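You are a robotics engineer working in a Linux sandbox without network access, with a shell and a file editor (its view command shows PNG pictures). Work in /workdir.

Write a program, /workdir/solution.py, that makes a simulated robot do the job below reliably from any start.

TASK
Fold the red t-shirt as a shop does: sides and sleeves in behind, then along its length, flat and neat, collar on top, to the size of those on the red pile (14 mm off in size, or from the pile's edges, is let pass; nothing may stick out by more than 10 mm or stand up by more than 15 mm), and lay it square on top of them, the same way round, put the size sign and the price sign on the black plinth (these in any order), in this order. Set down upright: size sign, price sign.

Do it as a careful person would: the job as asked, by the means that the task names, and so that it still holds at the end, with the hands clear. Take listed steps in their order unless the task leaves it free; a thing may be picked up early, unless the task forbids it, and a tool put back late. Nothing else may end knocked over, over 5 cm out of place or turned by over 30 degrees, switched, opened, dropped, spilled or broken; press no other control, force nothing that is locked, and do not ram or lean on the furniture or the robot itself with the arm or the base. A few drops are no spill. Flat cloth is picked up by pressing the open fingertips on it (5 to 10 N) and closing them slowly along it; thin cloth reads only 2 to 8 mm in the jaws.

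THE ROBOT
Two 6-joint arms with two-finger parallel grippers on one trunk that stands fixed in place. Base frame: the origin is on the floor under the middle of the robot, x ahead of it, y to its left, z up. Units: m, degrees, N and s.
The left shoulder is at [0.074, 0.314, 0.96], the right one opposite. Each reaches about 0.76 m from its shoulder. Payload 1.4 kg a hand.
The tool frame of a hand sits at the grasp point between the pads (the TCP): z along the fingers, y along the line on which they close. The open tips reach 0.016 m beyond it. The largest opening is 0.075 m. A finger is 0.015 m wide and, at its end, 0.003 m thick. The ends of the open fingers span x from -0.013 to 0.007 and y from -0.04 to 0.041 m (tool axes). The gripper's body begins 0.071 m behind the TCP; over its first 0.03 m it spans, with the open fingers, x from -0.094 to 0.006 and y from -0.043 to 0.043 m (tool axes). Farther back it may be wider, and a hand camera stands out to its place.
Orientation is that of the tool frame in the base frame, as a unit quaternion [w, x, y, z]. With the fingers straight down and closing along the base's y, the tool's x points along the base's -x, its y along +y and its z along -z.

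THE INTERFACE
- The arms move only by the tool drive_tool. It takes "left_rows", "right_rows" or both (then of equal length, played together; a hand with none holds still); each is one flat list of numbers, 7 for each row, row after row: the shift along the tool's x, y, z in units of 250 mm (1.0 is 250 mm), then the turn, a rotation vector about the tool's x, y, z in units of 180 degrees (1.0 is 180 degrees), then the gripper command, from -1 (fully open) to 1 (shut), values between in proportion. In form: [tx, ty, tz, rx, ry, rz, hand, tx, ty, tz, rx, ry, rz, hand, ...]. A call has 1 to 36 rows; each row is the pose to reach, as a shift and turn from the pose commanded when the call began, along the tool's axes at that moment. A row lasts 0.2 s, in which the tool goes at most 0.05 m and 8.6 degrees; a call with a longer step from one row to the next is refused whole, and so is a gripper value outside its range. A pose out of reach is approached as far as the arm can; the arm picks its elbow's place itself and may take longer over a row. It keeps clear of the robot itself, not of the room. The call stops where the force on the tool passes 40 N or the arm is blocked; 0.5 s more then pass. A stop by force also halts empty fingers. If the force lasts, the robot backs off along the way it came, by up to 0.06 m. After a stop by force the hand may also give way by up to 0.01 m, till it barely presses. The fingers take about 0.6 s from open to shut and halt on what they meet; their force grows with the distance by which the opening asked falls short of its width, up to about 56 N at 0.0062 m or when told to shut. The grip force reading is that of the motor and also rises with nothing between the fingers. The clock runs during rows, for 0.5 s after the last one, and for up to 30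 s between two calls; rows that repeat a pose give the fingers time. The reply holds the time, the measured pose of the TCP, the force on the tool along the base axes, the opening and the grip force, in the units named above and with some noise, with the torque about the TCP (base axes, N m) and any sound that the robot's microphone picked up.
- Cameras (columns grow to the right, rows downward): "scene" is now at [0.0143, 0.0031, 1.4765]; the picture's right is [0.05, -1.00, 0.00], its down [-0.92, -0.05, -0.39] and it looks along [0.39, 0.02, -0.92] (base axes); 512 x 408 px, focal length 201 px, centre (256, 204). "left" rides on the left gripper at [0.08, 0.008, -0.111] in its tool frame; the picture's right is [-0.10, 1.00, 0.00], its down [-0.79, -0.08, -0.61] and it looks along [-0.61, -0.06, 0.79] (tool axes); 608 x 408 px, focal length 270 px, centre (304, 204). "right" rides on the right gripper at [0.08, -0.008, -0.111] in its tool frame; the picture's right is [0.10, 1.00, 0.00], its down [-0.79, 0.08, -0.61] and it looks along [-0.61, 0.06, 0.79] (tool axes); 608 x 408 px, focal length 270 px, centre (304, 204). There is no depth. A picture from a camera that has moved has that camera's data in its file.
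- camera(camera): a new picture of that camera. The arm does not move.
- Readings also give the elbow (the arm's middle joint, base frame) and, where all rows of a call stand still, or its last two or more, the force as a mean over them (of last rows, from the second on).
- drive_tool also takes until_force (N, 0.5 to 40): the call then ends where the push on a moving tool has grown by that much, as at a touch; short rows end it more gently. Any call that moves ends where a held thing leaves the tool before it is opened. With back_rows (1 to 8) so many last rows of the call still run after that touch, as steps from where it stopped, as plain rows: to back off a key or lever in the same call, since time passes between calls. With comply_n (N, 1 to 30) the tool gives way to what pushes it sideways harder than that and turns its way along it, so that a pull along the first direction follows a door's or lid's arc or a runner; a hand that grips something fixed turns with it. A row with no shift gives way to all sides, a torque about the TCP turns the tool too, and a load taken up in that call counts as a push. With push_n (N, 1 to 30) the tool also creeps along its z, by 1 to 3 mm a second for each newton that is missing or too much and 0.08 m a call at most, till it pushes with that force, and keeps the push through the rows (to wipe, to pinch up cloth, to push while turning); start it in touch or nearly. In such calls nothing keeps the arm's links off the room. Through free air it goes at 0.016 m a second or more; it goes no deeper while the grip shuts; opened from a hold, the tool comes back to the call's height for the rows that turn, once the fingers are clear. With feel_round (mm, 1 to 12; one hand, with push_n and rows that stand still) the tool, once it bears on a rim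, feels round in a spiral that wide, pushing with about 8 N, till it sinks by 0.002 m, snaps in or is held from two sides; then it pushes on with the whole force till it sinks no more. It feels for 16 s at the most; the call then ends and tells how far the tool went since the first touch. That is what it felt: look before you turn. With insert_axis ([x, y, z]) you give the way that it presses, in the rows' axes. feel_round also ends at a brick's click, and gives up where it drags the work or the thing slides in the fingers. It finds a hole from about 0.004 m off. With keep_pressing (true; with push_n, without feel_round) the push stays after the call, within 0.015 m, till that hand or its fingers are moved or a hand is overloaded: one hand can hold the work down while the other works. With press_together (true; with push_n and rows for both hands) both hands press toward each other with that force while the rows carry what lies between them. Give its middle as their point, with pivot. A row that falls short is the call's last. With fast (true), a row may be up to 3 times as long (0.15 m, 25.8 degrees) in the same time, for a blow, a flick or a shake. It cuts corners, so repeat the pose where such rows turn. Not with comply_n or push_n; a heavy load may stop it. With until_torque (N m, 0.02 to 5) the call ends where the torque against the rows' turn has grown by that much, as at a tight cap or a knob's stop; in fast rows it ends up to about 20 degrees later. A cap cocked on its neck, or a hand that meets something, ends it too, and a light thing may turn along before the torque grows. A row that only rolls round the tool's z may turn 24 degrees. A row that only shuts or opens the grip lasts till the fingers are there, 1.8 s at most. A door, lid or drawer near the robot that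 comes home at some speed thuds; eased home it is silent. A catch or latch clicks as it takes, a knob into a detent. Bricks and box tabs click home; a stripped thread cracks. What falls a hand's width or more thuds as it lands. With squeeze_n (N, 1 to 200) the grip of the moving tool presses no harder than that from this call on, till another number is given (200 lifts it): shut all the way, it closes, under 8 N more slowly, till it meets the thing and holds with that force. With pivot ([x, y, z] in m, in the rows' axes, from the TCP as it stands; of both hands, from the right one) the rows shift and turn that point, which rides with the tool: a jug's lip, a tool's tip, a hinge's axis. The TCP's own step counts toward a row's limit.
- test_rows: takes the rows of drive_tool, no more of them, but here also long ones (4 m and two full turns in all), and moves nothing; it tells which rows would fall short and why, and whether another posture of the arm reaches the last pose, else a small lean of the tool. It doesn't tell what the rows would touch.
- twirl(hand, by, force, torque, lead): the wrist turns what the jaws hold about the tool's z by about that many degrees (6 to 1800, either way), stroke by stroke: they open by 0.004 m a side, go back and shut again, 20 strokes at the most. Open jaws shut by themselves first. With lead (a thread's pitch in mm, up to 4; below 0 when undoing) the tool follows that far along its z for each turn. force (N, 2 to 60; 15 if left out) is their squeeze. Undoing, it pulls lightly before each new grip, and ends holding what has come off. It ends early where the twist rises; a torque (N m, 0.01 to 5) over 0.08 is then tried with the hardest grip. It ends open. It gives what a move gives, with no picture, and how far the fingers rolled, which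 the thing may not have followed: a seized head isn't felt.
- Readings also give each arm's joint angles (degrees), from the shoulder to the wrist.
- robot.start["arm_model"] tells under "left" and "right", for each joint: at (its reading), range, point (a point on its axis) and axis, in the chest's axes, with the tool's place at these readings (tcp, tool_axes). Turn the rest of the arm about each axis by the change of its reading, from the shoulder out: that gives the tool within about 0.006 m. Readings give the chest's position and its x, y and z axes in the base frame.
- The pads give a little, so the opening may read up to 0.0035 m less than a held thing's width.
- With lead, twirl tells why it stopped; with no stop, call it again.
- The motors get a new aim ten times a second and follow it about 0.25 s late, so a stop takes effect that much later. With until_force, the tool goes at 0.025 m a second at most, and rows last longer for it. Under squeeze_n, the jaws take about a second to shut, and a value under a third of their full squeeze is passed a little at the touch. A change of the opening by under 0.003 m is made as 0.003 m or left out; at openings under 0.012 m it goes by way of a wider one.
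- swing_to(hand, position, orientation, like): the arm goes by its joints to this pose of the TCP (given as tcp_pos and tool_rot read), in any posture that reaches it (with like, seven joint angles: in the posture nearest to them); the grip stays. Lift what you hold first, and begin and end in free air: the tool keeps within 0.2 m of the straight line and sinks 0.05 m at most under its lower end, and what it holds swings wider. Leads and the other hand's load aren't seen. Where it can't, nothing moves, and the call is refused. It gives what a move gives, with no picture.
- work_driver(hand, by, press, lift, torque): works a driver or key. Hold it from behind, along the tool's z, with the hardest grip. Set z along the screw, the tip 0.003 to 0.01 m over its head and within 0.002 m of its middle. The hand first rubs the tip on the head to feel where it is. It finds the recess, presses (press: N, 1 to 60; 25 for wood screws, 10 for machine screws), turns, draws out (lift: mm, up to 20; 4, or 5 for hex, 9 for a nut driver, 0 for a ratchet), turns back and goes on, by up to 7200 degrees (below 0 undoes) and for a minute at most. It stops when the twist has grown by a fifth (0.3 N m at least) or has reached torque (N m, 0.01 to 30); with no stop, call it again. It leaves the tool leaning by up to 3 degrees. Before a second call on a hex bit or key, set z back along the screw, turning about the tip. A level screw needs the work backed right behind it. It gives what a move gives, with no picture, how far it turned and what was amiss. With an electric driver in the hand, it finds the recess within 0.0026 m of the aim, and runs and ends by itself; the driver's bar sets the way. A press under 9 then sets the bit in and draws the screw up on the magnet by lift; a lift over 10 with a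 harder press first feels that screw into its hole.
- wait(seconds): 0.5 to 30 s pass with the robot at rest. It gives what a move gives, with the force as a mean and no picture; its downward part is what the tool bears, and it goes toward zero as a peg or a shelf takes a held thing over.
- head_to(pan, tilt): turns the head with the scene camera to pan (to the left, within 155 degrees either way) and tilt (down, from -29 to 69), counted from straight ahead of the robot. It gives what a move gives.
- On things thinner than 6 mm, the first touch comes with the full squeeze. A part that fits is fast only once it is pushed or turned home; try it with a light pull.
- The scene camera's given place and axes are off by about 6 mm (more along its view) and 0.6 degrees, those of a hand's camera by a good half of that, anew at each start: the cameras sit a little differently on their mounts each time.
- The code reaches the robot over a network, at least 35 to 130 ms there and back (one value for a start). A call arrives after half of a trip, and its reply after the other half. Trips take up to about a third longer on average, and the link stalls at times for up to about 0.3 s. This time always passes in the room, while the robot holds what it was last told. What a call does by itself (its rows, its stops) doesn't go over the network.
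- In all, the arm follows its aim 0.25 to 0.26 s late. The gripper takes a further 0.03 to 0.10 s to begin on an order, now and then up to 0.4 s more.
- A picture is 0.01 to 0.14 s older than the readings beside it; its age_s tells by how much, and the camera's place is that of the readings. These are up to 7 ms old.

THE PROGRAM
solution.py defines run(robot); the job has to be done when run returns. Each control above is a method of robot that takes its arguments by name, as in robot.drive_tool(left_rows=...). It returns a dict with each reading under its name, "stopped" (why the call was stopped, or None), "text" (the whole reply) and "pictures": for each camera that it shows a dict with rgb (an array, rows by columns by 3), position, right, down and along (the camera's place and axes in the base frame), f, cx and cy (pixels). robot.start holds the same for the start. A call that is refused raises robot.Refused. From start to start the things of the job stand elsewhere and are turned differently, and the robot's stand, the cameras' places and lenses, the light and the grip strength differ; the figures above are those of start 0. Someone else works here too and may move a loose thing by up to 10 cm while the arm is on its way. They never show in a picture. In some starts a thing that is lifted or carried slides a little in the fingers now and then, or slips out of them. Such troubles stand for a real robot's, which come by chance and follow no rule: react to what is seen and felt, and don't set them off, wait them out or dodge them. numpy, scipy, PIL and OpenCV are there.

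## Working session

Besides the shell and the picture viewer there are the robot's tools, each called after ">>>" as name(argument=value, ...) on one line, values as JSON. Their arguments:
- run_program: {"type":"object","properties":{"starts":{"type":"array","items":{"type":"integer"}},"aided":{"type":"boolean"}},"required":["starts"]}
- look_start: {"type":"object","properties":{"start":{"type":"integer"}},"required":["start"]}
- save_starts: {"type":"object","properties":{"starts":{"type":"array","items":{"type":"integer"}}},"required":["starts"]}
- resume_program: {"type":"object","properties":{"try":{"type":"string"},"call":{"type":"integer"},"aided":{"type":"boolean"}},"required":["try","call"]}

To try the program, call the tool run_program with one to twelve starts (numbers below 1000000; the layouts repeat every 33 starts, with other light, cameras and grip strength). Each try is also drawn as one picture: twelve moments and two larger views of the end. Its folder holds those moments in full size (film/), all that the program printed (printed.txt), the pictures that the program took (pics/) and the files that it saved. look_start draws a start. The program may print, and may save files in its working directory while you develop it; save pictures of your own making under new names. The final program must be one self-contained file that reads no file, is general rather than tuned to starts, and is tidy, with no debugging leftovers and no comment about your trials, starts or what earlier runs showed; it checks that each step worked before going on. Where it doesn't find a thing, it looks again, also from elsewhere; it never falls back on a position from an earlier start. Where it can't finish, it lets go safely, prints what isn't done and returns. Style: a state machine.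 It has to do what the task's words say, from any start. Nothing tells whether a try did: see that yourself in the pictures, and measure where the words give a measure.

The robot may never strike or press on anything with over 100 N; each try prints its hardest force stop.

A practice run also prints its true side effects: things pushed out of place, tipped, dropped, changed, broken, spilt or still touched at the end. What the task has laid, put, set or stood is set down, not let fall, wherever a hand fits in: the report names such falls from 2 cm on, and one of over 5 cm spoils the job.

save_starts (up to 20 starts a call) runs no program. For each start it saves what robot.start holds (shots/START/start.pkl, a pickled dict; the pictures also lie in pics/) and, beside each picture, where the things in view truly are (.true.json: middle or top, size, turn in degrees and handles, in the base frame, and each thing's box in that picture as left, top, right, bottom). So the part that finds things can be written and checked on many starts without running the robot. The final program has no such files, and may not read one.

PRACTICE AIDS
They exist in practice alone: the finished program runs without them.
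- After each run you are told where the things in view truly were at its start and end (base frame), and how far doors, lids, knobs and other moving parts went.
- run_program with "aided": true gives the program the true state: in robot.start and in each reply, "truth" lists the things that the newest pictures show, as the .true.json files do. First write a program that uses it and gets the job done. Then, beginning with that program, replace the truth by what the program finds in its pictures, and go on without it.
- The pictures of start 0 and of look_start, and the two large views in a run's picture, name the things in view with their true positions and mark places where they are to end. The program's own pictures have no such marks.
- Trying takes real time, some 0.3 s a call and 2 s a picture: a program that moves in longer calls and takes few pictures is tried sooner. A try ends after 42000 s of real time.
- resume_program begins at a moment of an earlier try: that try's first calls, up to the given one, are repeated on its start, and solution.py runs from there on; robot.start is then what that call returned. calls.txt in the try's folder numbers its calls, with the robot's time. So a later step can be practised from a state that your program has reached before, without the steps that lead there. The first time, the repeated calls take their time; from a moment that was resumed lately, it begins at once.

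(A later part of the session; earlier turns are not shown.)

```bash
cd /workdir; cat src/g_job.py
```

```text
# ---------------------------------------------------------------- the job

HEAD_POSES = ((-5, 58), (-25, 52), (20, 64))
FOLDING, LAYING, RETURNING = "folding the t-shirt", "laying it on the pile", "sliding the pile back"
SIZING, SQUARING = "getting it to the pile's size", "getting it square with the pile"
SIGNS = "standing the signs on the plinth"
LET_PASS = 0.014
ATTEMPTS, VISITS = 4, 16  # how often a state may fail, and how often it may be entered
PILE_MEETS, PACKAGE_MEETS = -0.12, 0.07  # the y at which both hands reach the pile and the folded t-shirt
PILE_REACH = 0.6  # the largest x at which they reach the pile there


class Job:
    """A state machine. Each state looks, acts, checks the outcome and gives the next state."""

    def __init__(self, robot):
        self.robot = robot
        self.arms = Arms(robot)
        self.table = self.edge = self.plinth = self.pile = self.home = self.shirt = self.spot = None
        self.sides, self.visits = list(HANDS), []
        self.to_do = [FOLDING, LAYING, SIGNS]

    def run(self):
        state, failures = self.survey, []
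        while state:
            self.visits.append(state)
            if failures.count(state) >= ATTEMPTS or self.visits.count(state) > VISITS:
                state = self.return_pile if state in (self.fetch_pile, self.stack, self.flatten) else None
                continue
            try:
                state = state()
            except (Failed, self.robot.Refused) as trouble:
                print(f"{state.__name__}: {trouble}")
                failures.append(state)
                if not self.let_go():
                    break
        print("Not done: " + ", ".join(self.to_do) if self.to_do else "The job is done.")

    # ------------------------------------------------------------ looking

    def find(self, finder):
        """What the finder makes of a view from the head; it looks again from elsewhere if need be."""
        for attempt, pose in enumerate(HEAD_POSES):
            if attempt:
                self.arms.turn_head(*pose)
            try:
                return finder(self.arms.look("scene"))
            except Failed as trouble:
                last = trouble
            finally:
                if attempt:
                    self.arms.turn_head(*HEAD_POSES[0])
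        raise last

    def find_shirt(self, outline, keep=off_cuffs, turned=0):
        """Finds the shirt anew by the outline that it should have by now. Gives the view, with the pile left out."""
        def finder(view):
            view = view.without(self.pile, PILE * 1.05, PILE_TOP)
            yaws = self.shirt.yaw + np.arange(-30, turned + 31, 3)
            score, frame = match_outline(view, view.red_mask(), outline, CLOTH, yaws)
            if score < 0.6:
                raise Failed("the t-shirt does not have the shape that it should")
            return view, fit_outline(view.lift(view.cloth_edges(), 0.003), frame, outline, keep)[0]

        view, self.shirt = self.find(finder)
        return view

    def find_unmoved_part(self):
        """Finds the shirt by the parts that the fold of the present side leaves where they are."""
        sign = SIGN[self.sides[0]]
        outline, sure = (SHIRT, off_cuffs) if len(self.sides) == 2 else (HALF_FOLDED, off_lower_sides)
        return self.find_shirt(outline, lambda local: sure(local) & (sign * local[:, 1] < 0.045))

    def find_package(self):
        def finder(view):
            view = view.without(self.pile, PILE * 1.05, PILE_TOP)
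            return view, find_block(view, PACKAGE, PACKAGE_TOP, self.shirt)

        view, self.shirt = self.find(finder)
        return view

    def find_pile(self, outline, top):
        self.pile = self.find(lambda view: find_block(view.without(self.shirt, outline, top), PILE, PILE_TOP, self.pile))

    def locate_sign(self, view, name):
        return find_sign(view, self.table, self.plinth, name)

    def find_signs(self):
        return {name: self.find(lambda view: self.locate_sign(view, name)) for name in SIGN_NAMES}

    # ------------------------------------------------------------ helpers

    def park(self, hands=HANDS):
        for hand in hands:
            self.arms.park(hand)

    def choose_spot(self):
        """The place for the folding: near the robot, and far enough from the pile for the hands to work."""
        self.spot = Frame((max(self.edge + 0.012, 0.265), max(self.pile.world(PILE)[:, 1].max() + 0.205, 0)), 0)

    def meeting(self):
        return Frame((max(self.edge + 0.095, 0.4), PACKAGE_MEETS), 0)

    def slide_pile(self, goal, stances):
        push, stroke = plan_push(self.pile, goal, stances, [Block(self.plinth, PLINTH, PLINTH_TOP)])
        push_pile(self.arms, *stroke)
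        self.pile = push.end

    def let_go(self):
        """Lowers what is held, opens the hands and takes them away."""
        arms = self.arms
        try:
            for hand in HANDS[::-1]:
                if arms.opening[hand] < HOLDS_CLOTH < arms.width(hand):
                    arms.shift({hand: UP * min(SIGN_GRIP - arms.height(hand), 0)}, until_force=25)
                arms.grip([hand], max(arms.opening[hand], min(arms.width(hand) + 0.03, FULL_OPEN)), 3,
                          squeeze_n=FULL_SQUEEZE)
                arms.rise([hand], 0.12)
            self.park(sorted(HANDS, key=lambda hand: -arms.tip(hand)[0][0]))
        except (Failed, self.robot.Refused) as trouble:
            print(f"The hands could not be taken away: {trouble}")
            return False
        return True

    def bring_sign(self, hand, name, signs, goals):
        """Takes a sign to one of the goals, with a close look from over it before the grip."""
        blocks = [Block(self.plinth, PLINTH, PLINTH_TOP), Block(self.pile, CORNERS * (LENGTH, WIDTH) / 2, 0.08)]
        blocks += [signs[other] for other in SIGN_NAMES if other != name]
        sign = signs[name]
        for _ in range(4):
            grip, goal, route = plan_sign(hand, sign, goals, self.table, blocks)
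            self.arms.travel(hand, *grip.hover(sign.frame, sign.base), grip.opening)
            before, sign = sign.frame, self.locate_sign(self.arms.look(hand), name)
            turned = wrap(sign.frame.yaw - before.yaw, 180)
            sign = sign_block(Frame(sign.frame.origin, before.yaw + turned), sign.base)
            route = grip.possible(sign.frame, sign.base, blocks) and sign_route(grip, sign, goal, self.table, blocks)
            if route and sign.frame.distance(before) < 0.015 and abs(turned) < 20:
                move_sign(self.arms, sign, grip, goal, route)
                if goal.base and not stands_upright(self.arms.look(hand), self.table, self.plinth, name):
                    self.to_do.append(f"standing the {name} upright")
                return self.park([hand])
        raise Failed(f"the {name} is not where the hand can take it")

    def free_places(self, xs, ys, yaws, signs, name):
        """Places on the table that are well clear of the other sign."""
        frames = [Frame((x, y), yaw) for x, y, yaw in itertools.product(xs, ys, yaws)]
        return [sign_block(frame) for frame in frames if inside(frame.origin, self.table) > 0.055
                and all(frame.distance(sign.frame) > 0.11 for other, sign in signs.items() if other != name)]

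    # ------------------------------------------------------------ states

    def survey(self):
        """Calibrates hands and cameras on the open shirt, and finds the things."""
        arms = self.arms
        arms.calibration = Calibration()
        self.park()
        arms.turn_head(*HEAD_POSES[0])
        shirt = self.find(find_open_shirt)
        shots = [arms.shot("scene")]
        for hand in HANDS:
            for posture in survey_poses(hand, shirt, 8):
                arms.swing(hand, posture.joints, FULL_OPEN)
                shots.append(arms.shot(hand))
            arms.park(hand)
        if self.find(find_open_shirt).distance(shirt) > 0.004:
            raise Failed("the t-shirt has been moved")
        self.shirt, shares = arms.calibration.fit(shots, shirt)
        if np.median(shares) < 0.7:
            raise Failed("the views of the t-shirt don't agree")
        self.table = self.find(find_table)
        xs = np.arange(0.1, 0.6, 0.002)
        self.edge = xs[np.argmax(inside(np.column_stack([xs, 0 * xs]), self.table) > 0)]
        self.plinth = self.find(lambda view: find_plinth(view, self.table))
        self.find_pile(SHIRT, CLOTH)
        self.choose_spot()
        return self.clear_room

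    def clear_room(self):
        """Stands the signs aside where they are in the way of the folding."""
        room = hull(np.vstack([self.shirt.world(SHIRT), self.spot.world(CORNERS * (0.2, 0.225) + (0.17, 0)),
                               self.meeting().world([(0.02, 0.225), (0.12, 0.225)])]))
        signs = self.find_signs()
        in_the_way = [name for name in SIGN_NAMES if gap(signs[name].outline, room) < 0.025]
        if not in_the_way:
            return self.centre_shirt
        name = max(in_the_way, key=lambda name: signs[name].frame.origin[1])
        goals = self.free_places(np.arange(0.3, 0.6, 0.03), np.arange(0.3, 0.6, 0.03), (0, 90, 180, 270), signs, name)
        goals = sorted((goal for goal in goals if gap(goal.outline, room) > 0.06),
                       key=lambda goal: goal.frame.distance(signs[name].frame) + 0.5 * abs(goal.frame.origin[0] - 0.42))
        self.bring_sign("left", name, signs, goals)
        return self.clear_room

    def centre_shirt(self):
        """Draws the open shirt to where both arms reach all of it."""
        self.find_shirt(SHIRT)
        ahead, aside = self.spot.local(self.shirt.at(0.2, 0)) - (0.2, 0)
        if ahead > 0.025 or abs(aside) > 0.025 or abs(self.shirt.yaw) > 6:
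            u = 0.04 if ahead > 0.45 * abs(aside) else 0.17  # drawn sideways by its hem, it would wrinkle
            holds = {hand: (u, 0.1 * SIGN[hand], 0, 0) for hand in HANDS}
            press_and_drag(self.arms, holds, self.shirt.way_to(self.spot))
            self.park()
            self.shirt = self.spot
            self.find_shirt(SHIRT)
        return self.fold_hem_corner

    def fold_hem_corner(self):
        hand = self.sides[0]
        self.find_shirt(SHIRT if len(self.sides) == 2 else HALF_FOLDED)
        fold_corner(self.arms, hand, self.shirt)
        self.park([hand])
        view = self.find_unmoved_part()
        check_side(view, self.shirt, SIGN[hand], 0.04)
        return self.fold_side

    def fold_side(self):
        hand = self.sides[0]
        view = self.find_unmoved_part()
        fold_sleeve(self.arms, hand, self.shirt, find_sleeve(view, self.shirt, SIGN[hand]))
        self.park([hand])
        view = self.find_shirt(HALF_FOLDED if len(self.sides) == 2 else STRIP, off_lower_sides)
        check_side(view, self.shirt, SIGN[hand], STRIP_LENGTH)
        self.sides.pop(0)
        return self.fold_hem_corner if self.sides else self.turn_round

    def turn_round(self):
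        """Turns the collar to the robot, so that it points away after the last fold, as on the pile."""
        self.find_shirt(STRIP, off_lower_sides, turned=90)
        if self.shirt.yaw > 160:
            return self.fold_length
        middle = self.spot.moved(STRIP_LENGTH / 2 - 0.01 * (self.spot.origin[0] > self.edge + 0.03), 0, 176)
        quarter_turn(self.arms, self.shirt, middle.moved(-STRIP_LENGTH / 2, 0))
        self.park(HANDS[::-1])
        return self.turn_round

    def fold_length(self):
        view = self.find_shirt(STRIP, off_lower_sides)
        self.shirt = fold_across(self.arms, view, self.shirt)
        self.park()
        self.to_do[self.to_do.index(FOLDING)] = SIZING
        return self.line_up

    def line_up(self):
        """Slides the package to the left, which makes room for the pile between the arms."""
        view = self.find_package()
        size = np.ptp(self.shirt.local(block_edges(view, self.shirt, PACKAGE, PACKAGE_TOP)), axis=0)
        if SIZING in self.to_do and np.abs(size - np.ptp(PACKAGE, axis=0)).max() < LET_PASS:
            self.to_do.remove(SIZING)
        goal = self.meeting()
        ahead, aside = goal.local(self.shirt.origin)
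        if ahead < 0.03 and -0.012 < aside < 0.025 and abs(self.shirt.yaw) < 12:
            self.find_pile(PACKAGE * 1.05, PACKAGE_TOP)
            self.home = self.pile
            self.to_do.append(RETURNING)
            return self.fetch_pile
        shift_package(self.arms, "left", self.shirt, goal)
        self.park(["left"])
        self.shirt = goal
        return self.line_up

    def fetch_pile(self):
        """Slides the pile, a push at a time, to where both hands reach it."""
        x, y, _ = self.home.origin
        goal = Frame((np.clip(x - 0.2 * (PILE_MEETS - y), min(x, 0.47), PILE_REACH - 0.035), PILE_MEETS), 4)
        self.find_pile(PACKAGE * 1.05, PACKAGE_TOP)
        x, y, _ = self.pile.origin
        if x < PILE_REACH and y > PILE_MEETS - 0.02 and abs(self.pile.yaw - goal.yaw) < 12:
            return self.stack
        self.slide_pile(goal, BARE_STANCES)
        return self.fetch_pile

    def stack(self):
        self.find_package()
        lay_on_pile(self.arms, lift_package(self.arms, self.shirt), self.pile)
        self.to_do[self.to_do.index(LAYING)] = SQUARING
        return self.flatten

    def flatten(self):
        pat_down(self.arms, self.pile)
        self.park()
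        edges = self.find(lambda view: block_edges(view, self.pile, PILE, STACK_TOP))
        beyond = np.percentile(np.abs(self.pile.local(edges)), 98, axis=0) - (LENGTH / 2, WIDTH / 2)
        if beyond.max() < LET_PASS:
            self.to_do.remove(SQUARING)
        return self.return_pile

    def return_pile(self):
        """Slides the pile, a push at a time, back to where it stood, but not tight against the plinth."""
        tight = max(0.025 - gap(self.home.world(PILE), self.plinth.world(PLINTH)), 0)
        goal = Frame(self.home.origin + tight * unit(self.home.origin - self.plinth.origin), 0.75 * self.home.yaw)
        if LAYING in self.to_do:
            self.find_pile(PACKAGE * 1.1, PACKAGE_TOP)
        else:
            self.pile = self.find(lambda view: find_block(view, PILE, STACK_TOP, self.pile))
        leeway = np.interp(self.visits.count(self.return_pile), (3, 7), (1, 1.3))
        if self.pile.distance(self.home) < 0.029 * leeway and abs(self.pile.yaw - self.home.yaw) < 17 * leeway:
            self.to_do.remove(RETURNING)
            return None if LAYING in self.to_do else self.place_signs
        self.slide_pile(goal, LOADED_STANCES)
        return self.return_pile

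    def place_signs(self):
        """The left hand brings each sign to the middle of the table, the right one from there to the plinth."""
        signs = self.find_signs()
        waiting = [name for name in SIGN_NAMES if inside(self.plinth.local(signs[name].outline), PLINTH).min() < 0.003]
        if not waiting:
            self.to_do.remove(SIGNS)
            return None
        name = min(waiting, key=lambda name: signs[name].frame.origin[1])
        if signs[name].frame.origin[1] > 0.06:
            xs = min(self.plinth.origin[0], 0.39) + vec(0, 0.04, 0.08)
            self.bring_sign("left", name, signs, self.free_places(xs, (0, 0.04), (0, 180, 90, 270), signs, name))
        else:
            taken = [self.plinth.local(signs[other].frame.origin)[1] for other in SIGN_NAMES if other not in waiting]
            v = 0.043 if taken and taken[0] < 0 else -0.043
            goals = [sign_block(self.plinth.moved(u, v, yaw), PLINTH_TOP) for u in (0, -0.011) for yaw in (-90, 90)]
            self.bring_sign("right", name, signs, goals)
        return self.place_signs


def run(robot):
    Job(robot).run()
```

```bash
cd /workdir; cat src/f_signs.py
```

```text
# ---------------------------------------------------------------- handling the signs

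SIGN_GRIP, SIGN_HOVER = 0.013, 0.08  # heights of the fingertips at a sign and over it
OVER_TABLE, OVER_PLINTH = 0.012, PLINTH_TOP + 0.02  # heights of a carried sign
SIGN_SQUEEZE, FULL_SQUEEZE = 30, 200


class SignGrip:
    """A grip from above, with the hand turned by `heading` against the sign and leaning ahead by `tilt`."""

    def __init__(self, hand, heading, tilt):
        self.hand, self.heading, self.tilt = hand, heading, tilt
        self.span = SIGN_SIZE[0] if heading % 180 else SIGN_SIZE[1]
        self.opening = min(self.span + 0.03, FULL_OPEN)

    def pose(self, frame, height):
        rot = attitude(frame.yaw + self.heading, self.tilt)
        return frame.at(0, 0, height + SIGN_GRIP + 0.008) + 0.008 * rot[:, 2], rot

    def possible(self, frame, height, blocks):
        """Whether the hand can be at a sign there, with its fingers and its camera clear of the blocks."""
        tip, rot = self.pose(frame, height)
        return reachable(self.hand, tip, rot, 0.016) and keeps_clear(tip, rot, self.opening, blocks)

    def hover(self, frame, base):
        tip, rot = self.pose(frame, base + SIGN_HOVER - SIGN_GRIP)
        return tip, lean_to_reach(self.hand, tip, rot, most=30)


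def sign_route(grip, sign, goal, table, blocks):
    """Frames and heights for a way round the blocks.

    The way is low, and the jaws close along it if they can, so that a sign that sinks in them neither falls nor tips.
    """
    def posed(place, yaw, period=360):
        radial = bearing(place - arm_base(grip.hand))
        return Frame(place, radial + wrap(yaw + grip.heading - radial, period) - grip.heading)

    def leg(one, other):
        yaw = posed((one.origin + other.origin) / 2, bearing(other.origin - one.origin) + 90 - grip.heading, 180).yaw
        return Frame(one.origin, yaw), Frame(other.origin, yaw)

    def through(*stations):
        route = []
        for frame in [start] + [f for one, other in zip(stations, stations[1:]) for f in one.way_to(other)[1:]]:
            foot = hull(frame.world(SIGN_FOOT))
            gaps = [(gap(foot, block.outline), block.top > PLINTH_TOP) for block in blocks]
            height = OVER_PLINTH if any(room < 0.045 and not tall for room, tall in gaps) else OVER_TABLE
            if (inside(foot, table).min() < 0.01 or any(room < 0.008 and tall for room, tall in gaps)
                    or not grip.possible(frame, height, blocks)):
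                return None
            route.append((frame, height))
        return route

    start, end = (posed(block.frame.origin, block.frame.yaw) for block in (sign, goal))
    middle = start.towards(end, 0.5)
    for step in sorted(itertools.product(np.arange(-0.15, 0.16, 0.05), repeat=2), key=np.linalg.norm):
        via = Frame(middle.origin[:2] + step, middle.yaw)
        first, second = leg(start, via), leg(via, end)
        route = (through(start, *first, *second, end) or through(start, first[1], *second, end)
                 or through(start, via, end))
        if route:
            return route
    return None


def plan_sign(hand, sign, goals, table, blocks):
    """The easiest grip with which the hand can bring the sign to one of the goals, that goal, and the route."""
    grips = [SignGrip(hand, heading, tilt) for heading in (0, 90, 180, 270) for tilt in range(0, 46, 5)]
    for grip in sorted(grips, key=lambda grip: grip.tilt + (22 if grip.heading % 180 else 0)):
        if grip.possible(sign.frame, sign.base, blocks):
            for goal in [goal for goal in goals if grip.possible(goal.frame, goal.base, blocks)][:4]:
                route = sign_route(grip, sign, goal, table, blocks)
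                if route:
                    return grip, goal, route
    raise Failed(f"the {hand} hand has no way to move the sign")


def move_sign(arms, sign, grip, goal, route):
    """From over the sign: takes it, carries it along the route and sets it down."""
    hand = grip.hand
    tip, rot = grip.pose(sign.frame, sign.base)
    arms.move(hand, tip + 0.04 * UP, rot, opening=grip.opening, speed=0.08)
    arms.trim(hand, tip + 0.04 * UP, 0.003)
    if not arms.shift({hand: -0.04 * UP}, speed=0.06):
        raise Failed("the hand was stopped on its way down to the sign")
    arms.grip([hand], 0, 6, squeeze_n=SIGN_SQUEEZE)
    if abs(arms.width(hand) - grip.span) > 0.006:
        raise Failed("the fingers did not catch the sign")
    held = arms.tip(hand)[0] - tip
    path = [grip.pose(frame, height + held[2]) for frame, height in route]
    if not arms.move(hand, *path[0], speed=0.05):
        raise Failed("the sign did not come up")
    arms.trim(hand, path[0][0], 0.003)
    droop = arms.target(hand)[0][2] - arms.tip(hand)[0][2]
    if (not arms.follow({hand: [(tip + droop * UP, rot) for tip, rot in path[1:]]}, speed=0.12)
            or abs(arms.width(hand) - grip.span) > 0.006):
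        raise Failed("the sign did not come along")
    for most in (route[-1][1] - goal.base + 0.003, 0.004, 0.004):
        left = arms.tip(hand)[0][2] - grip.pose(goal.frame, goal.base + held[2])[0][2]
        if left < 0.0015:
            break
        arms.shift({hand: -min(left + 0.001, most) * UP}, speed=0.03)
    arms.follow({hand: [arms.target(hand)] * 4}, opening=grip.opening, squeeze_n=FULL_SQUEEZE)
    arms.rise([hand], goal.base + SIGN_HOVER, speed=0.08)
```

```bash
cd /workdir; cat src/a_geom.py src/d_arms.py
```

```text
"""Folds the red t-shirt, lays it on the red pile and stands the two signs on the black plinth."""

import copy
import itertools

import cv2
import numpy as np
from scipy import ndimage, optimize, spatial
from scipy.spatial.transform import Rotation

# ---------------------------------------------------------------- geometry

HANDS = ("left", "right")
SIGN = {"left": 1, "right": -1}
UP = np.array([0.0, 0.0, 1.0])
TABLE = 0.74  # height of the table top in the calibrated frame
TIP = np.array([0.003, 0.0, 0.016])  # middle of the fingertips, tool frame
FULL_OPEN = 0.075
HAND_CAMERA = np.array([0.08, 0.0, -0.111])
HAND_BULK = np.array([*itertools.product((-0.094, -0.044, 0.006), (-0.055, 0, 0.055), (-0.071, -0.1)),
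                      *itertools.product((0.055, 0.08, 0.105), (-0.025, 0, 0.025), (-0.086, -0.111, -0.136))])
UPPER_ARM, FOREARM, WRIST, HAND, FINGER_OFFSET = 0.264, 0.2522, 0.074, 0.1663, 0.044
ELBOW_OFFSET = 13.76
JOINT_RANGES = (147, 117, 174, 88, 87, 118)
SAFE_RANGES = (140, 112, 168, 81, 75, 113)  # these leave room for what the calibration adds


class Failed(Exception):
    """A step did not work."""


def vec(*values):
    return np.array(values, float)


def unit(v):
    return v / np.linalg.norm(v)


def wrap(angle, period=360):
    return (angle + period / 2) % period - period / 2


def bearing(v):
    return np.degrees(np.arctan2(v[1], v[0]))


def turn(axis, degrees):
    return Rotation.from_euler(axis, degrees, degrees=True).as_matrix()


def exp_turn(rotvec):
    return Rotation.from_rotvec(rotvec).as_matrix()


def log_turn(matrix):
    return Rotation.from_matrix(matrix).as_rotvec()


def attitude(yaw, tilt=0.0, side=0.0):
    """Fingers down and closing across the heading `yaw`, leaning ahead by `tilt` and to the left by `side`."""
    return turn("z", yaw) @ turn("y", -tilt) @ turn("x", side) @ np.diag([-1.0, 1.0, -1.0])


class Frame:
    """A place and a heading on the table: u runs along the heading, v to its left."""

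    def __init__(self, origin, yaw):
        self.origin = vec(origin[0], origin[1], TABLE)
        self.yaw = yaw
        self.axes = turn("z", yaw)

    def at(self, u, v, z=0.0):
        return self.origin + self.axes @ vec(u, v, z)

    def local(self, points):
        return (np.asarray(points)[..., :2] - self.origin[:2]) @ self.axes[:2, :2]

    def world(self, points):
        return np.asarray(points) @ self.axes[:2, :2].T + self.origin[:2]

    def moved(self, u, v, yaw=0.0):
        return Frame(self.at(u, v), self.yaw + yaw)

    def towards(self, other, share):
        return Frame(self.origin + (other.origin - self.origin) * share, self.yaw + (other.yaw - self.yaw) * share)

    def distance(self, other):
        return np.linalg.norm(other.origin - self.origin)

    def way_to(self, other):
        """The frames from this one to the other, in small steps."""
        count = int(max(self.distance(other) / 0.02, abs(other.yaw - self.yaw) / 6)) + 2
        return [self.towards(other, share) for share in np.linspace(0, 1, count)]


def arm_base(hand):
    return vec(0.06, 0.3 * SIGN[hand], 0.9602)


class Posture:
    """The arm's elbow-up posture for a pose of the TCP."""

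    def __init__(self, hand, pos, rot):
        self.pos, self.rot, self.base = pos, rot, arm_base(hand)
        fingers = rot[:, 2]
        self.cuff = pos - HAND * fingers - FINGER_OFFSET * rot[:, 0]
        swing = bearing(self.cuff - self.base)
        out, self.across, _ = turn("z", swing).T
        pitch = np.arctan2(fingers[2], fingers @ out)
        link = out * np.cos(pitch) + UP * np.sin(pitch)
        self.wrist = self.cuff - WRIST * link
        self.shoulder = self.base + 0.02 * out
        ahead, above = (self.wrist - self.shoulder) @ out, self.wrist[2] - self.shoulder[2]
        span = np.hypot(ahead, above)
        bend = np.arccos(np.clip((span**2 - UPPER_ARM**2 - FOREARM**2) / (2 * UPPER_ARM * FOREARM), -1, 1))
        rise = np.arctan2(above, ahead) + np.arctan2(FOREARM * np.sin(bend), UPPER_ARM + FOREARM * np.cos(bend))
        self.elbow = self.shoulder + UPPER_ARM * (out * np.cos(rise) + UP * np.sin(rise))
        self.pivot = np.cross(self.across, link)
        roll = np.arctan2(rot[:, 0] @ np.cross(fingers, self.pivot), rot[:, 0] @ self.pivot)
        sway = np.arcsin(np.clip(fingers @ self.across, -1, 1))
        lean, fold = 90 - np.degrees(rise), np.degrees(bend) + ELBOW_OFFSET
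        self.joints = vec(swing, lean, fold, 90 - lean - fold - np.degrees(pitch), np.degrees(sway), np.degrees(roll))
        self.slack = UPPER_ARM + FOREARM - span

    def reachable(self, slack, ranges=SAFE_RANGES):
        return self.slack >= slack and bool(np.all(np.abs(self.joints) <= ranges))

    def error_model(self):
        """How the true pose (shift, turn) follows from joint offsets, sag under gravity and a shift of the base."""
        axes = np.array([UP, self.across, self.across, self.across, -self.pivot, self.rot[:, 2]])
        points = np.array([self.base, self.shoulder, self.elbow, self.wrist, self.cuff, self.cuff])
        jacobian = np.vstack([np.cross(axes, self.pos - points).T, axes.T])
        centres = [(self.shoulder + self.elbow) / 2, (self.elbow + self.wrist) / 2, (self.wrist + self.cuff) / 2,
                   self.cuff + 0.06 * self.rot[:, 2]]
        masses = (1.3, 1.0, 0.45, 1.1)
        load = [sum(m * axes[j] @ np.cross(c - points[j], -9.8 * UP) for c, m in zip(centres[j - 1:], masses[j - 1:]))
                for j in range(1, 5)]
        return np.hstack([jacobian, jacobian[:, 1:5] * load / (10, 5, 1, 0.3), np.eye(6)[:, :3]])


def forward(hand, joints):
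    """The pose of the TCP for the joint angles of a Posture."""
    swing, lean, fold, pitch, sway, roll = joints
    rot = turn("z", swing)
    pos = arm_base(hand) + 0.02 * rot[:, 0]
    for angle, length in ((lean, UPPER_ARM), (fold - ELBOW_OFFSET, FOREARM), (pitch + ELBOW_OFFSET, WRIST)):
        rot = rot @ turn("y", angle)
        pos = pos + length * rot[:, 2]
    rot = rot @ turn("x", -sway) @ turn("z", roll)
    return pos + rot @ vec(FINGER_OFFSET, 0, HAND), rot


def reachable(hand, tip, rot, slack):
    return Posture(hand, tip - rot @ TIP, rot).reachable(slack)


def lean_to_reach(hand, tip, rot, axis=None, most=50, slack=0.014):
    """`rot` leaned as little as needed to reach `tip`: about `axis`, or else straight away from the shoulder."""
    away = np.cross(unit((tip - arm_base(hand)) * (1, 1, 0)), UP)
    axis = away if axis is None else axis * np.sign(axis @ away)
    for angle in np.radians(np.arange(0, most + 0.1, 0.5)):
        leaned = exp_turn(axis * angle) @ rot
        if reachable(hand, tip, leaned, slack):
            return leaned
    raise Failed(f"the {hand} hand can't reach {np.round(tip, 2)}")


def least_tilt(hand, tip, yaw, slack=0.016):
    for tilt in range(48):
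        if reachable(hand, tip, attitude(yaw, tilt), slack):
            return tilt
    raise Failed(f"the {hand} hand can't reach {np.round(tip, 2)}")


def mirrored(half, other_half=None):
    """A closed outline from its left half, which is given in millimetres."""
    return np.vstack([half, np.multiply(half if other_half is None else other_half, (1, -1))[::-1]]) / 1000


def hull(points):
    return points[spatial.ConvexHull(points).vertices[::-1]]


def inside(points, polygon):
    """How deep the points lie within a convex polygon whose corners run clockwise."""
    sides = np.roll(polygon, -1, 0) - polygon
    normals = sides[:, ::-1] * (1, -1) / np.linalg.norm(sides, axis=1, keepdims=True)
    return (points[..., :2] @ normals.T - (polygon * normals).sum(1)).min(-1)


def gap(one, other):
    """The room between two convex polygons, below zero where they overlap."""
    return -inside(np.zeros(2), hull((one[:, None] - other).reshape(-1, 2)))


class Block:
    """A thing that stands on the table, or `base` over it."""

    def __init__(self, frame, polygon, top, base=0.0):
        self.frame, self.top, self.base = frame, top, base
        self.outline = hull(frame.world(polygon))


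def keeps_clear(tip, rot, opening, blocks):
    """Whether the hand's body and camera are clear of the table, and they and the fingers clear of the blocks."""
    fingers = [(x, y * (opening / 2 + thickness), z) for z, back, thickness in ((0.016, 0, 0.006), (-0.01, -0.02, 0.012),
               (-0.04, -0.042, 0.022)) for x in (back, 0.008) for y in (-1, 1)]
    points = tip + (np.vstack([HAND_BULK, fingers]) - TIP) @ rot.T
    return points[:len(HAND_BULK), 2].min() > TABLE + 0.008 and not any(
        ((inside(points, block.outline) > -0.006) & (points[:, 2] < TABLE + block.top + 0.006)).any() for block in blocks)


def polygon_offsets(points, polygon):
    """Each point's signed offset from the nearest side of a polygon, that side's normal, and the distance."""
    sides = np.roll(polygon, -1, 0) - polygon
    rel = points[:, None] - polygon
    rel = rel - np.clip((rel * sides).sum(-1) / (sides**2).sum(-1), 0, 1)[..., None] * sides
    nearest = np.linalg.norm(rel, axis=-1).argmin(1)
    rel = rel[np.arange(len(points)), nearest]
    normals = (sides[:, ::-1] * (-1, 1) / np.linalg.norm(sides, axis=1, keepdims=True))[nearest]
    return (rel * normals).sum(1), normals, np.linalg.norm(rel, axis=1)


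# ---------------------------------------------------------------- arms

ROW_SECONDS, ROW_SHIFT, ROW_TURN, MAX_ROWS = 0.2, 0.045, 7.5, 36
PARK = vec(65, 15, 85, 78, 0, 0)


class Arms:
    """Moves the fingertips in the calibrated frame."""

    def __init__(self, robot):
        self.robot = robot
        self.calibration = Calibration()
        self.reading = robot.wait(seconds=0.5)
        self.aim = {hand: self.read_pose(hand) for hand in HANDS}
        self.opening = {hand: self.width(hand) for hand in HANDS}

    def read_pose(self, hand):
        w, x, y, z = self.reading[hand + "_tool_rot"]
        return np.array(self.reading[hand + "_tcp_pos"], float), Rotation.from_quat([x, y, z, w]).as_matrix()

    def width(self, hand):
        return self.reading[hand + "_gripper_width"]

    def tip(self, hand, pose=None):
        """Where the fingertips are, and the tool's attitude."""
        pos, rot = self.calibration.to_true(hand, *(pose or self.read_pose(hand)))
        return pos + rot @ TIP, rot

    def target(self, hand):
        """Where the fingertips were last sent."""
        return self.tip(hand, self.aim[hand])

    def shot(self, camera):
        view = View(self.robot.camera(camera=camera)["pictures"][camera])
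        return camera, view, None if camera == "scene" else self.read_pose(camera)

    def look(self, camera):
        return self.calibration.view(*self.shot(camera))

    def turn_head(self, pan, tilt):
        self.reading = self.robot.head_to(pan=pan, tilt=tilt)

    def play(self, rows, **options):
        """Plays each hand's rows of (position, attitude, opening), given as the readings count them."""
        for first in range(0, len(next(iter(rows.values()))), MAX_ROWS):
            arguments = {}
            for hand, own in rows.items():
                part, (start, axes) = own[first:first + MAX_ROWS], self.aim[hand]
                arguments[hand + "_rows"] = np.concatenate(
                    [np.r_[(pos - start) @ axes / 0.25, log_turn(axes.T @ rot) / np.pi,
                           np.clip(1 - 2 * opening / FULL_OPEN, -1, 1)] for pos, rot, opening in part]).tolist()
                self.aim[hand], self.opening[hand] = part[-1][:2], part[-1][2]
            self.reading = self.robot.drive_tool(**arguments, **options)
            if self.reading["stopped"] or not all(self.arrived(hand) for hand in rows):
                self.aim.update({hand: self.read_pose(hand) for hand in rows})
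                return False
        return True

    def arrived(self, hand):
        """Whether the hand is near its aim, after some time to catch up."""
        for _ in range(3):
            (pos, rot), (aim, axes) = self.read_pose(hand), self.aim[hand]
            if np.linalg.norm(pos - aim) < 0.045 and np.linalg.norm(log_turn(rot.T @ axes)) < 0.25:
                return True
            self.reading = self.robot.wait(seconds=0.5)
        return False

    def follow(self, paths, opening=None, speed=0.15, **options):
        """Takes each hand's fingertips straight through poses of (tip, attitude); the opening changes on the way."""
        stations = {hand: [self.aim[hand]] + [self.calibration.to_read(hand, tip - rot @ TIP, rot) for tip, rot in path]
                    for hand, path in paths.items()}
        legs = {hand: [(pos, rot, to - pos, log_turn(rot.T @ to_rot)) for (pos, rot), (to, to_rot) in zip(own, own[1:])]
                for hand, own in stations.items()}
        counts = np.ceil(np.max([[max(np.linalg.norm(shift) / min(speed * ROW_SECONDS, ROW_SHIFT),
                                      np.degrees(np.linalg.norm(twist)) / ROW_TURN, 1) for _, _, shift, twist in own]
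                                 for own in legs.values()], axis=0))
        rows = {}
        for hand, own in legs.items():
            poses = [(pos + shift * f, rot @ exp_turn(twist * f))
                     for (pos, rot, shift, twist), count in zip(own, counts) for f in np.arange(1, count + 1) / count]
            first = self.opening[hand]
            openings = np.linspace(first, first if opening is None else opening, len(poses) + 1)[1:]
            rows[hand] = [(*pose, width) for pose, width in zip(poses, openings)]
        return self.play(rows, **options)

    def move(self, hand, tip, rot=None, **options):
        return self.follow({hand: [(tip, self.target(hand)[1] if rot is None else rot)]}, **options)

    def shift(self, steps, **options):
        """Moves each hand by its step, leaning it where the arm is too short."""
        paths = {}
        for hand, step in steps.items():
            tip, rot = self.target(hand)
            tips = [tip + step * f for f in np.linspace(0, 1, int(np.linalg.norm(step) / 0.03) + 2)[1:]]
            paths[hand] = [(t, lean_to_reach(hand, t, rot)) for t in tips]
        longest = max(map(len, paths.values()))
        return self.follow({hand: path + path[-1:] * (longest - len(path)) for hand, path in paths.items()}, **options)

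    def trim(self, hand, tip, within=0.0015, **options):
        """Takes out what the soft joints fall short of `tip`."""
        for _ in range(3):
            miss = tip - self.tip(hand)[0]
            if np.linalg.norm(miss) < within:
                break
            self.move(hand, self.target(hand)[0] + np.clip(miss, -0.006, 0.006), **options)

    def catch_up(self, hands):
        """Brings fingertips that trail on the table to their aim: goes beyond it by as much, and back."""
        paths = {}
        for hand in hands:
            aim, rot = self.target(hand)
            beyond = aim + np.clip(aim - self.tip(hand)[0], -0.025, 0.025) * (1, 1, 0)
            paths[hand] = [(beyond, lean_to_reach(hand, beyond, rot, slack=0.008))] * 3 + [(aim, rot)]
        return self.follow(paths, speed=0.07)

    def bear_down(self, hands, force):
        """Presses on the table with about this force, which follows from how far the soft arm gives."""
        for _ in range(3):
            steps = {}
            for hand in hands:
                tip, aim = self.tip(hand)[0], self.target(hand)[0]
                stiffness = np.interp(np.linalg.norm((tip - arm_base(hand))[:2]), (0.35, 0.6), (2300, 900))
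                steps[hand] = np.clip(tip[2] - aim[2] - force / stiffness, -0.005, 0.005)
            if max(map(abs, steps.values())) < 0.0015:
                break
            self.follow({hand: [(self.target(hand)[0] + step * UP, self.target(hand)[1])]
                         for hand, step in steps.items()})

    def grip(self, hands, opening, rows=1, **options):
        return self.play({hand: [(*self.aim[hand], opening)] * rows for hand in hands}, **options)

    def height(self, hand):
        return self.tip(hand)[0][2] - TABLE

    def rise(self, hands, height, **options):
        """Lifts the fingertips to `height` over the table."""
        return self.shift({hand: UP * max(height - self.height(hand), 0) for hand in hands}, **options)

    def swing(self, hand, joints, opening=None):
        """Goes to a posture by the joints, keeping above the things on the table."""
        start = Posture(hand, *self.aim[hand]).joints
        ends = [self.aim[hand][0][2], forward(hand, joints)[0][2]]
        for count in range(2, 200):
            fractions = np.linspace(0, 1, count)
            poses = []
            for f in (fractions + 0.5 - 0.5 * np.cos(np.pi * fractions)) / 2:
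                posture = start + (joints - start) * f
                while forward(hand, posture)[0][2] < min(min(ends) + 0.1 * np.sin(np.pi * f), TABLE + 0.16) - 0.002:
                    posture[1] -= 0.25
                poses.append(forward(hand, posture))
            if all(np.linalg.norm(a[0] - b[0]) < ROW_SHIFT and np.degrees(np.linalg.norm(log_turn(a[1].T @ b[1])))
                   < ROW_TURN for a, b in zip(poses, poses[1:])):
                break
        opening = self.opening[hand] if opening is None else opening
        if not self.play({hand: [(*pose, opening) for pose in poses[1:]]}):
            raise Failed(f"the {hand} arm was stopped on its way")

    def travel(self, hand, tip, rot, opening=None):
        posture = Posture(hand, *self.calibration.to_read(hand, tip - rot @ TIP, rot))
        if not posture.reachable(0.005, JOINT_RANGES):
            raise Failed(f"the {hand} hand can't reach {np.round(tip, 2)}")
        self.swing(hand, posture.joints, opening)

    def park(self, hand):
        """Takes the hand aside. There it hangs free, so it shows whether the robot has the same aim as the program."""
        for _ in range(3):
            self.swing(hand, PARK * (SIGN[hand], 1, 1, 1, 1, 1))
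            if np.linalg.norm(self.read_pose(hand)[0] - self.aim[hand][0]) < 0.008:
                break
            self.aim[hand] = self.read_pose(hand)
```

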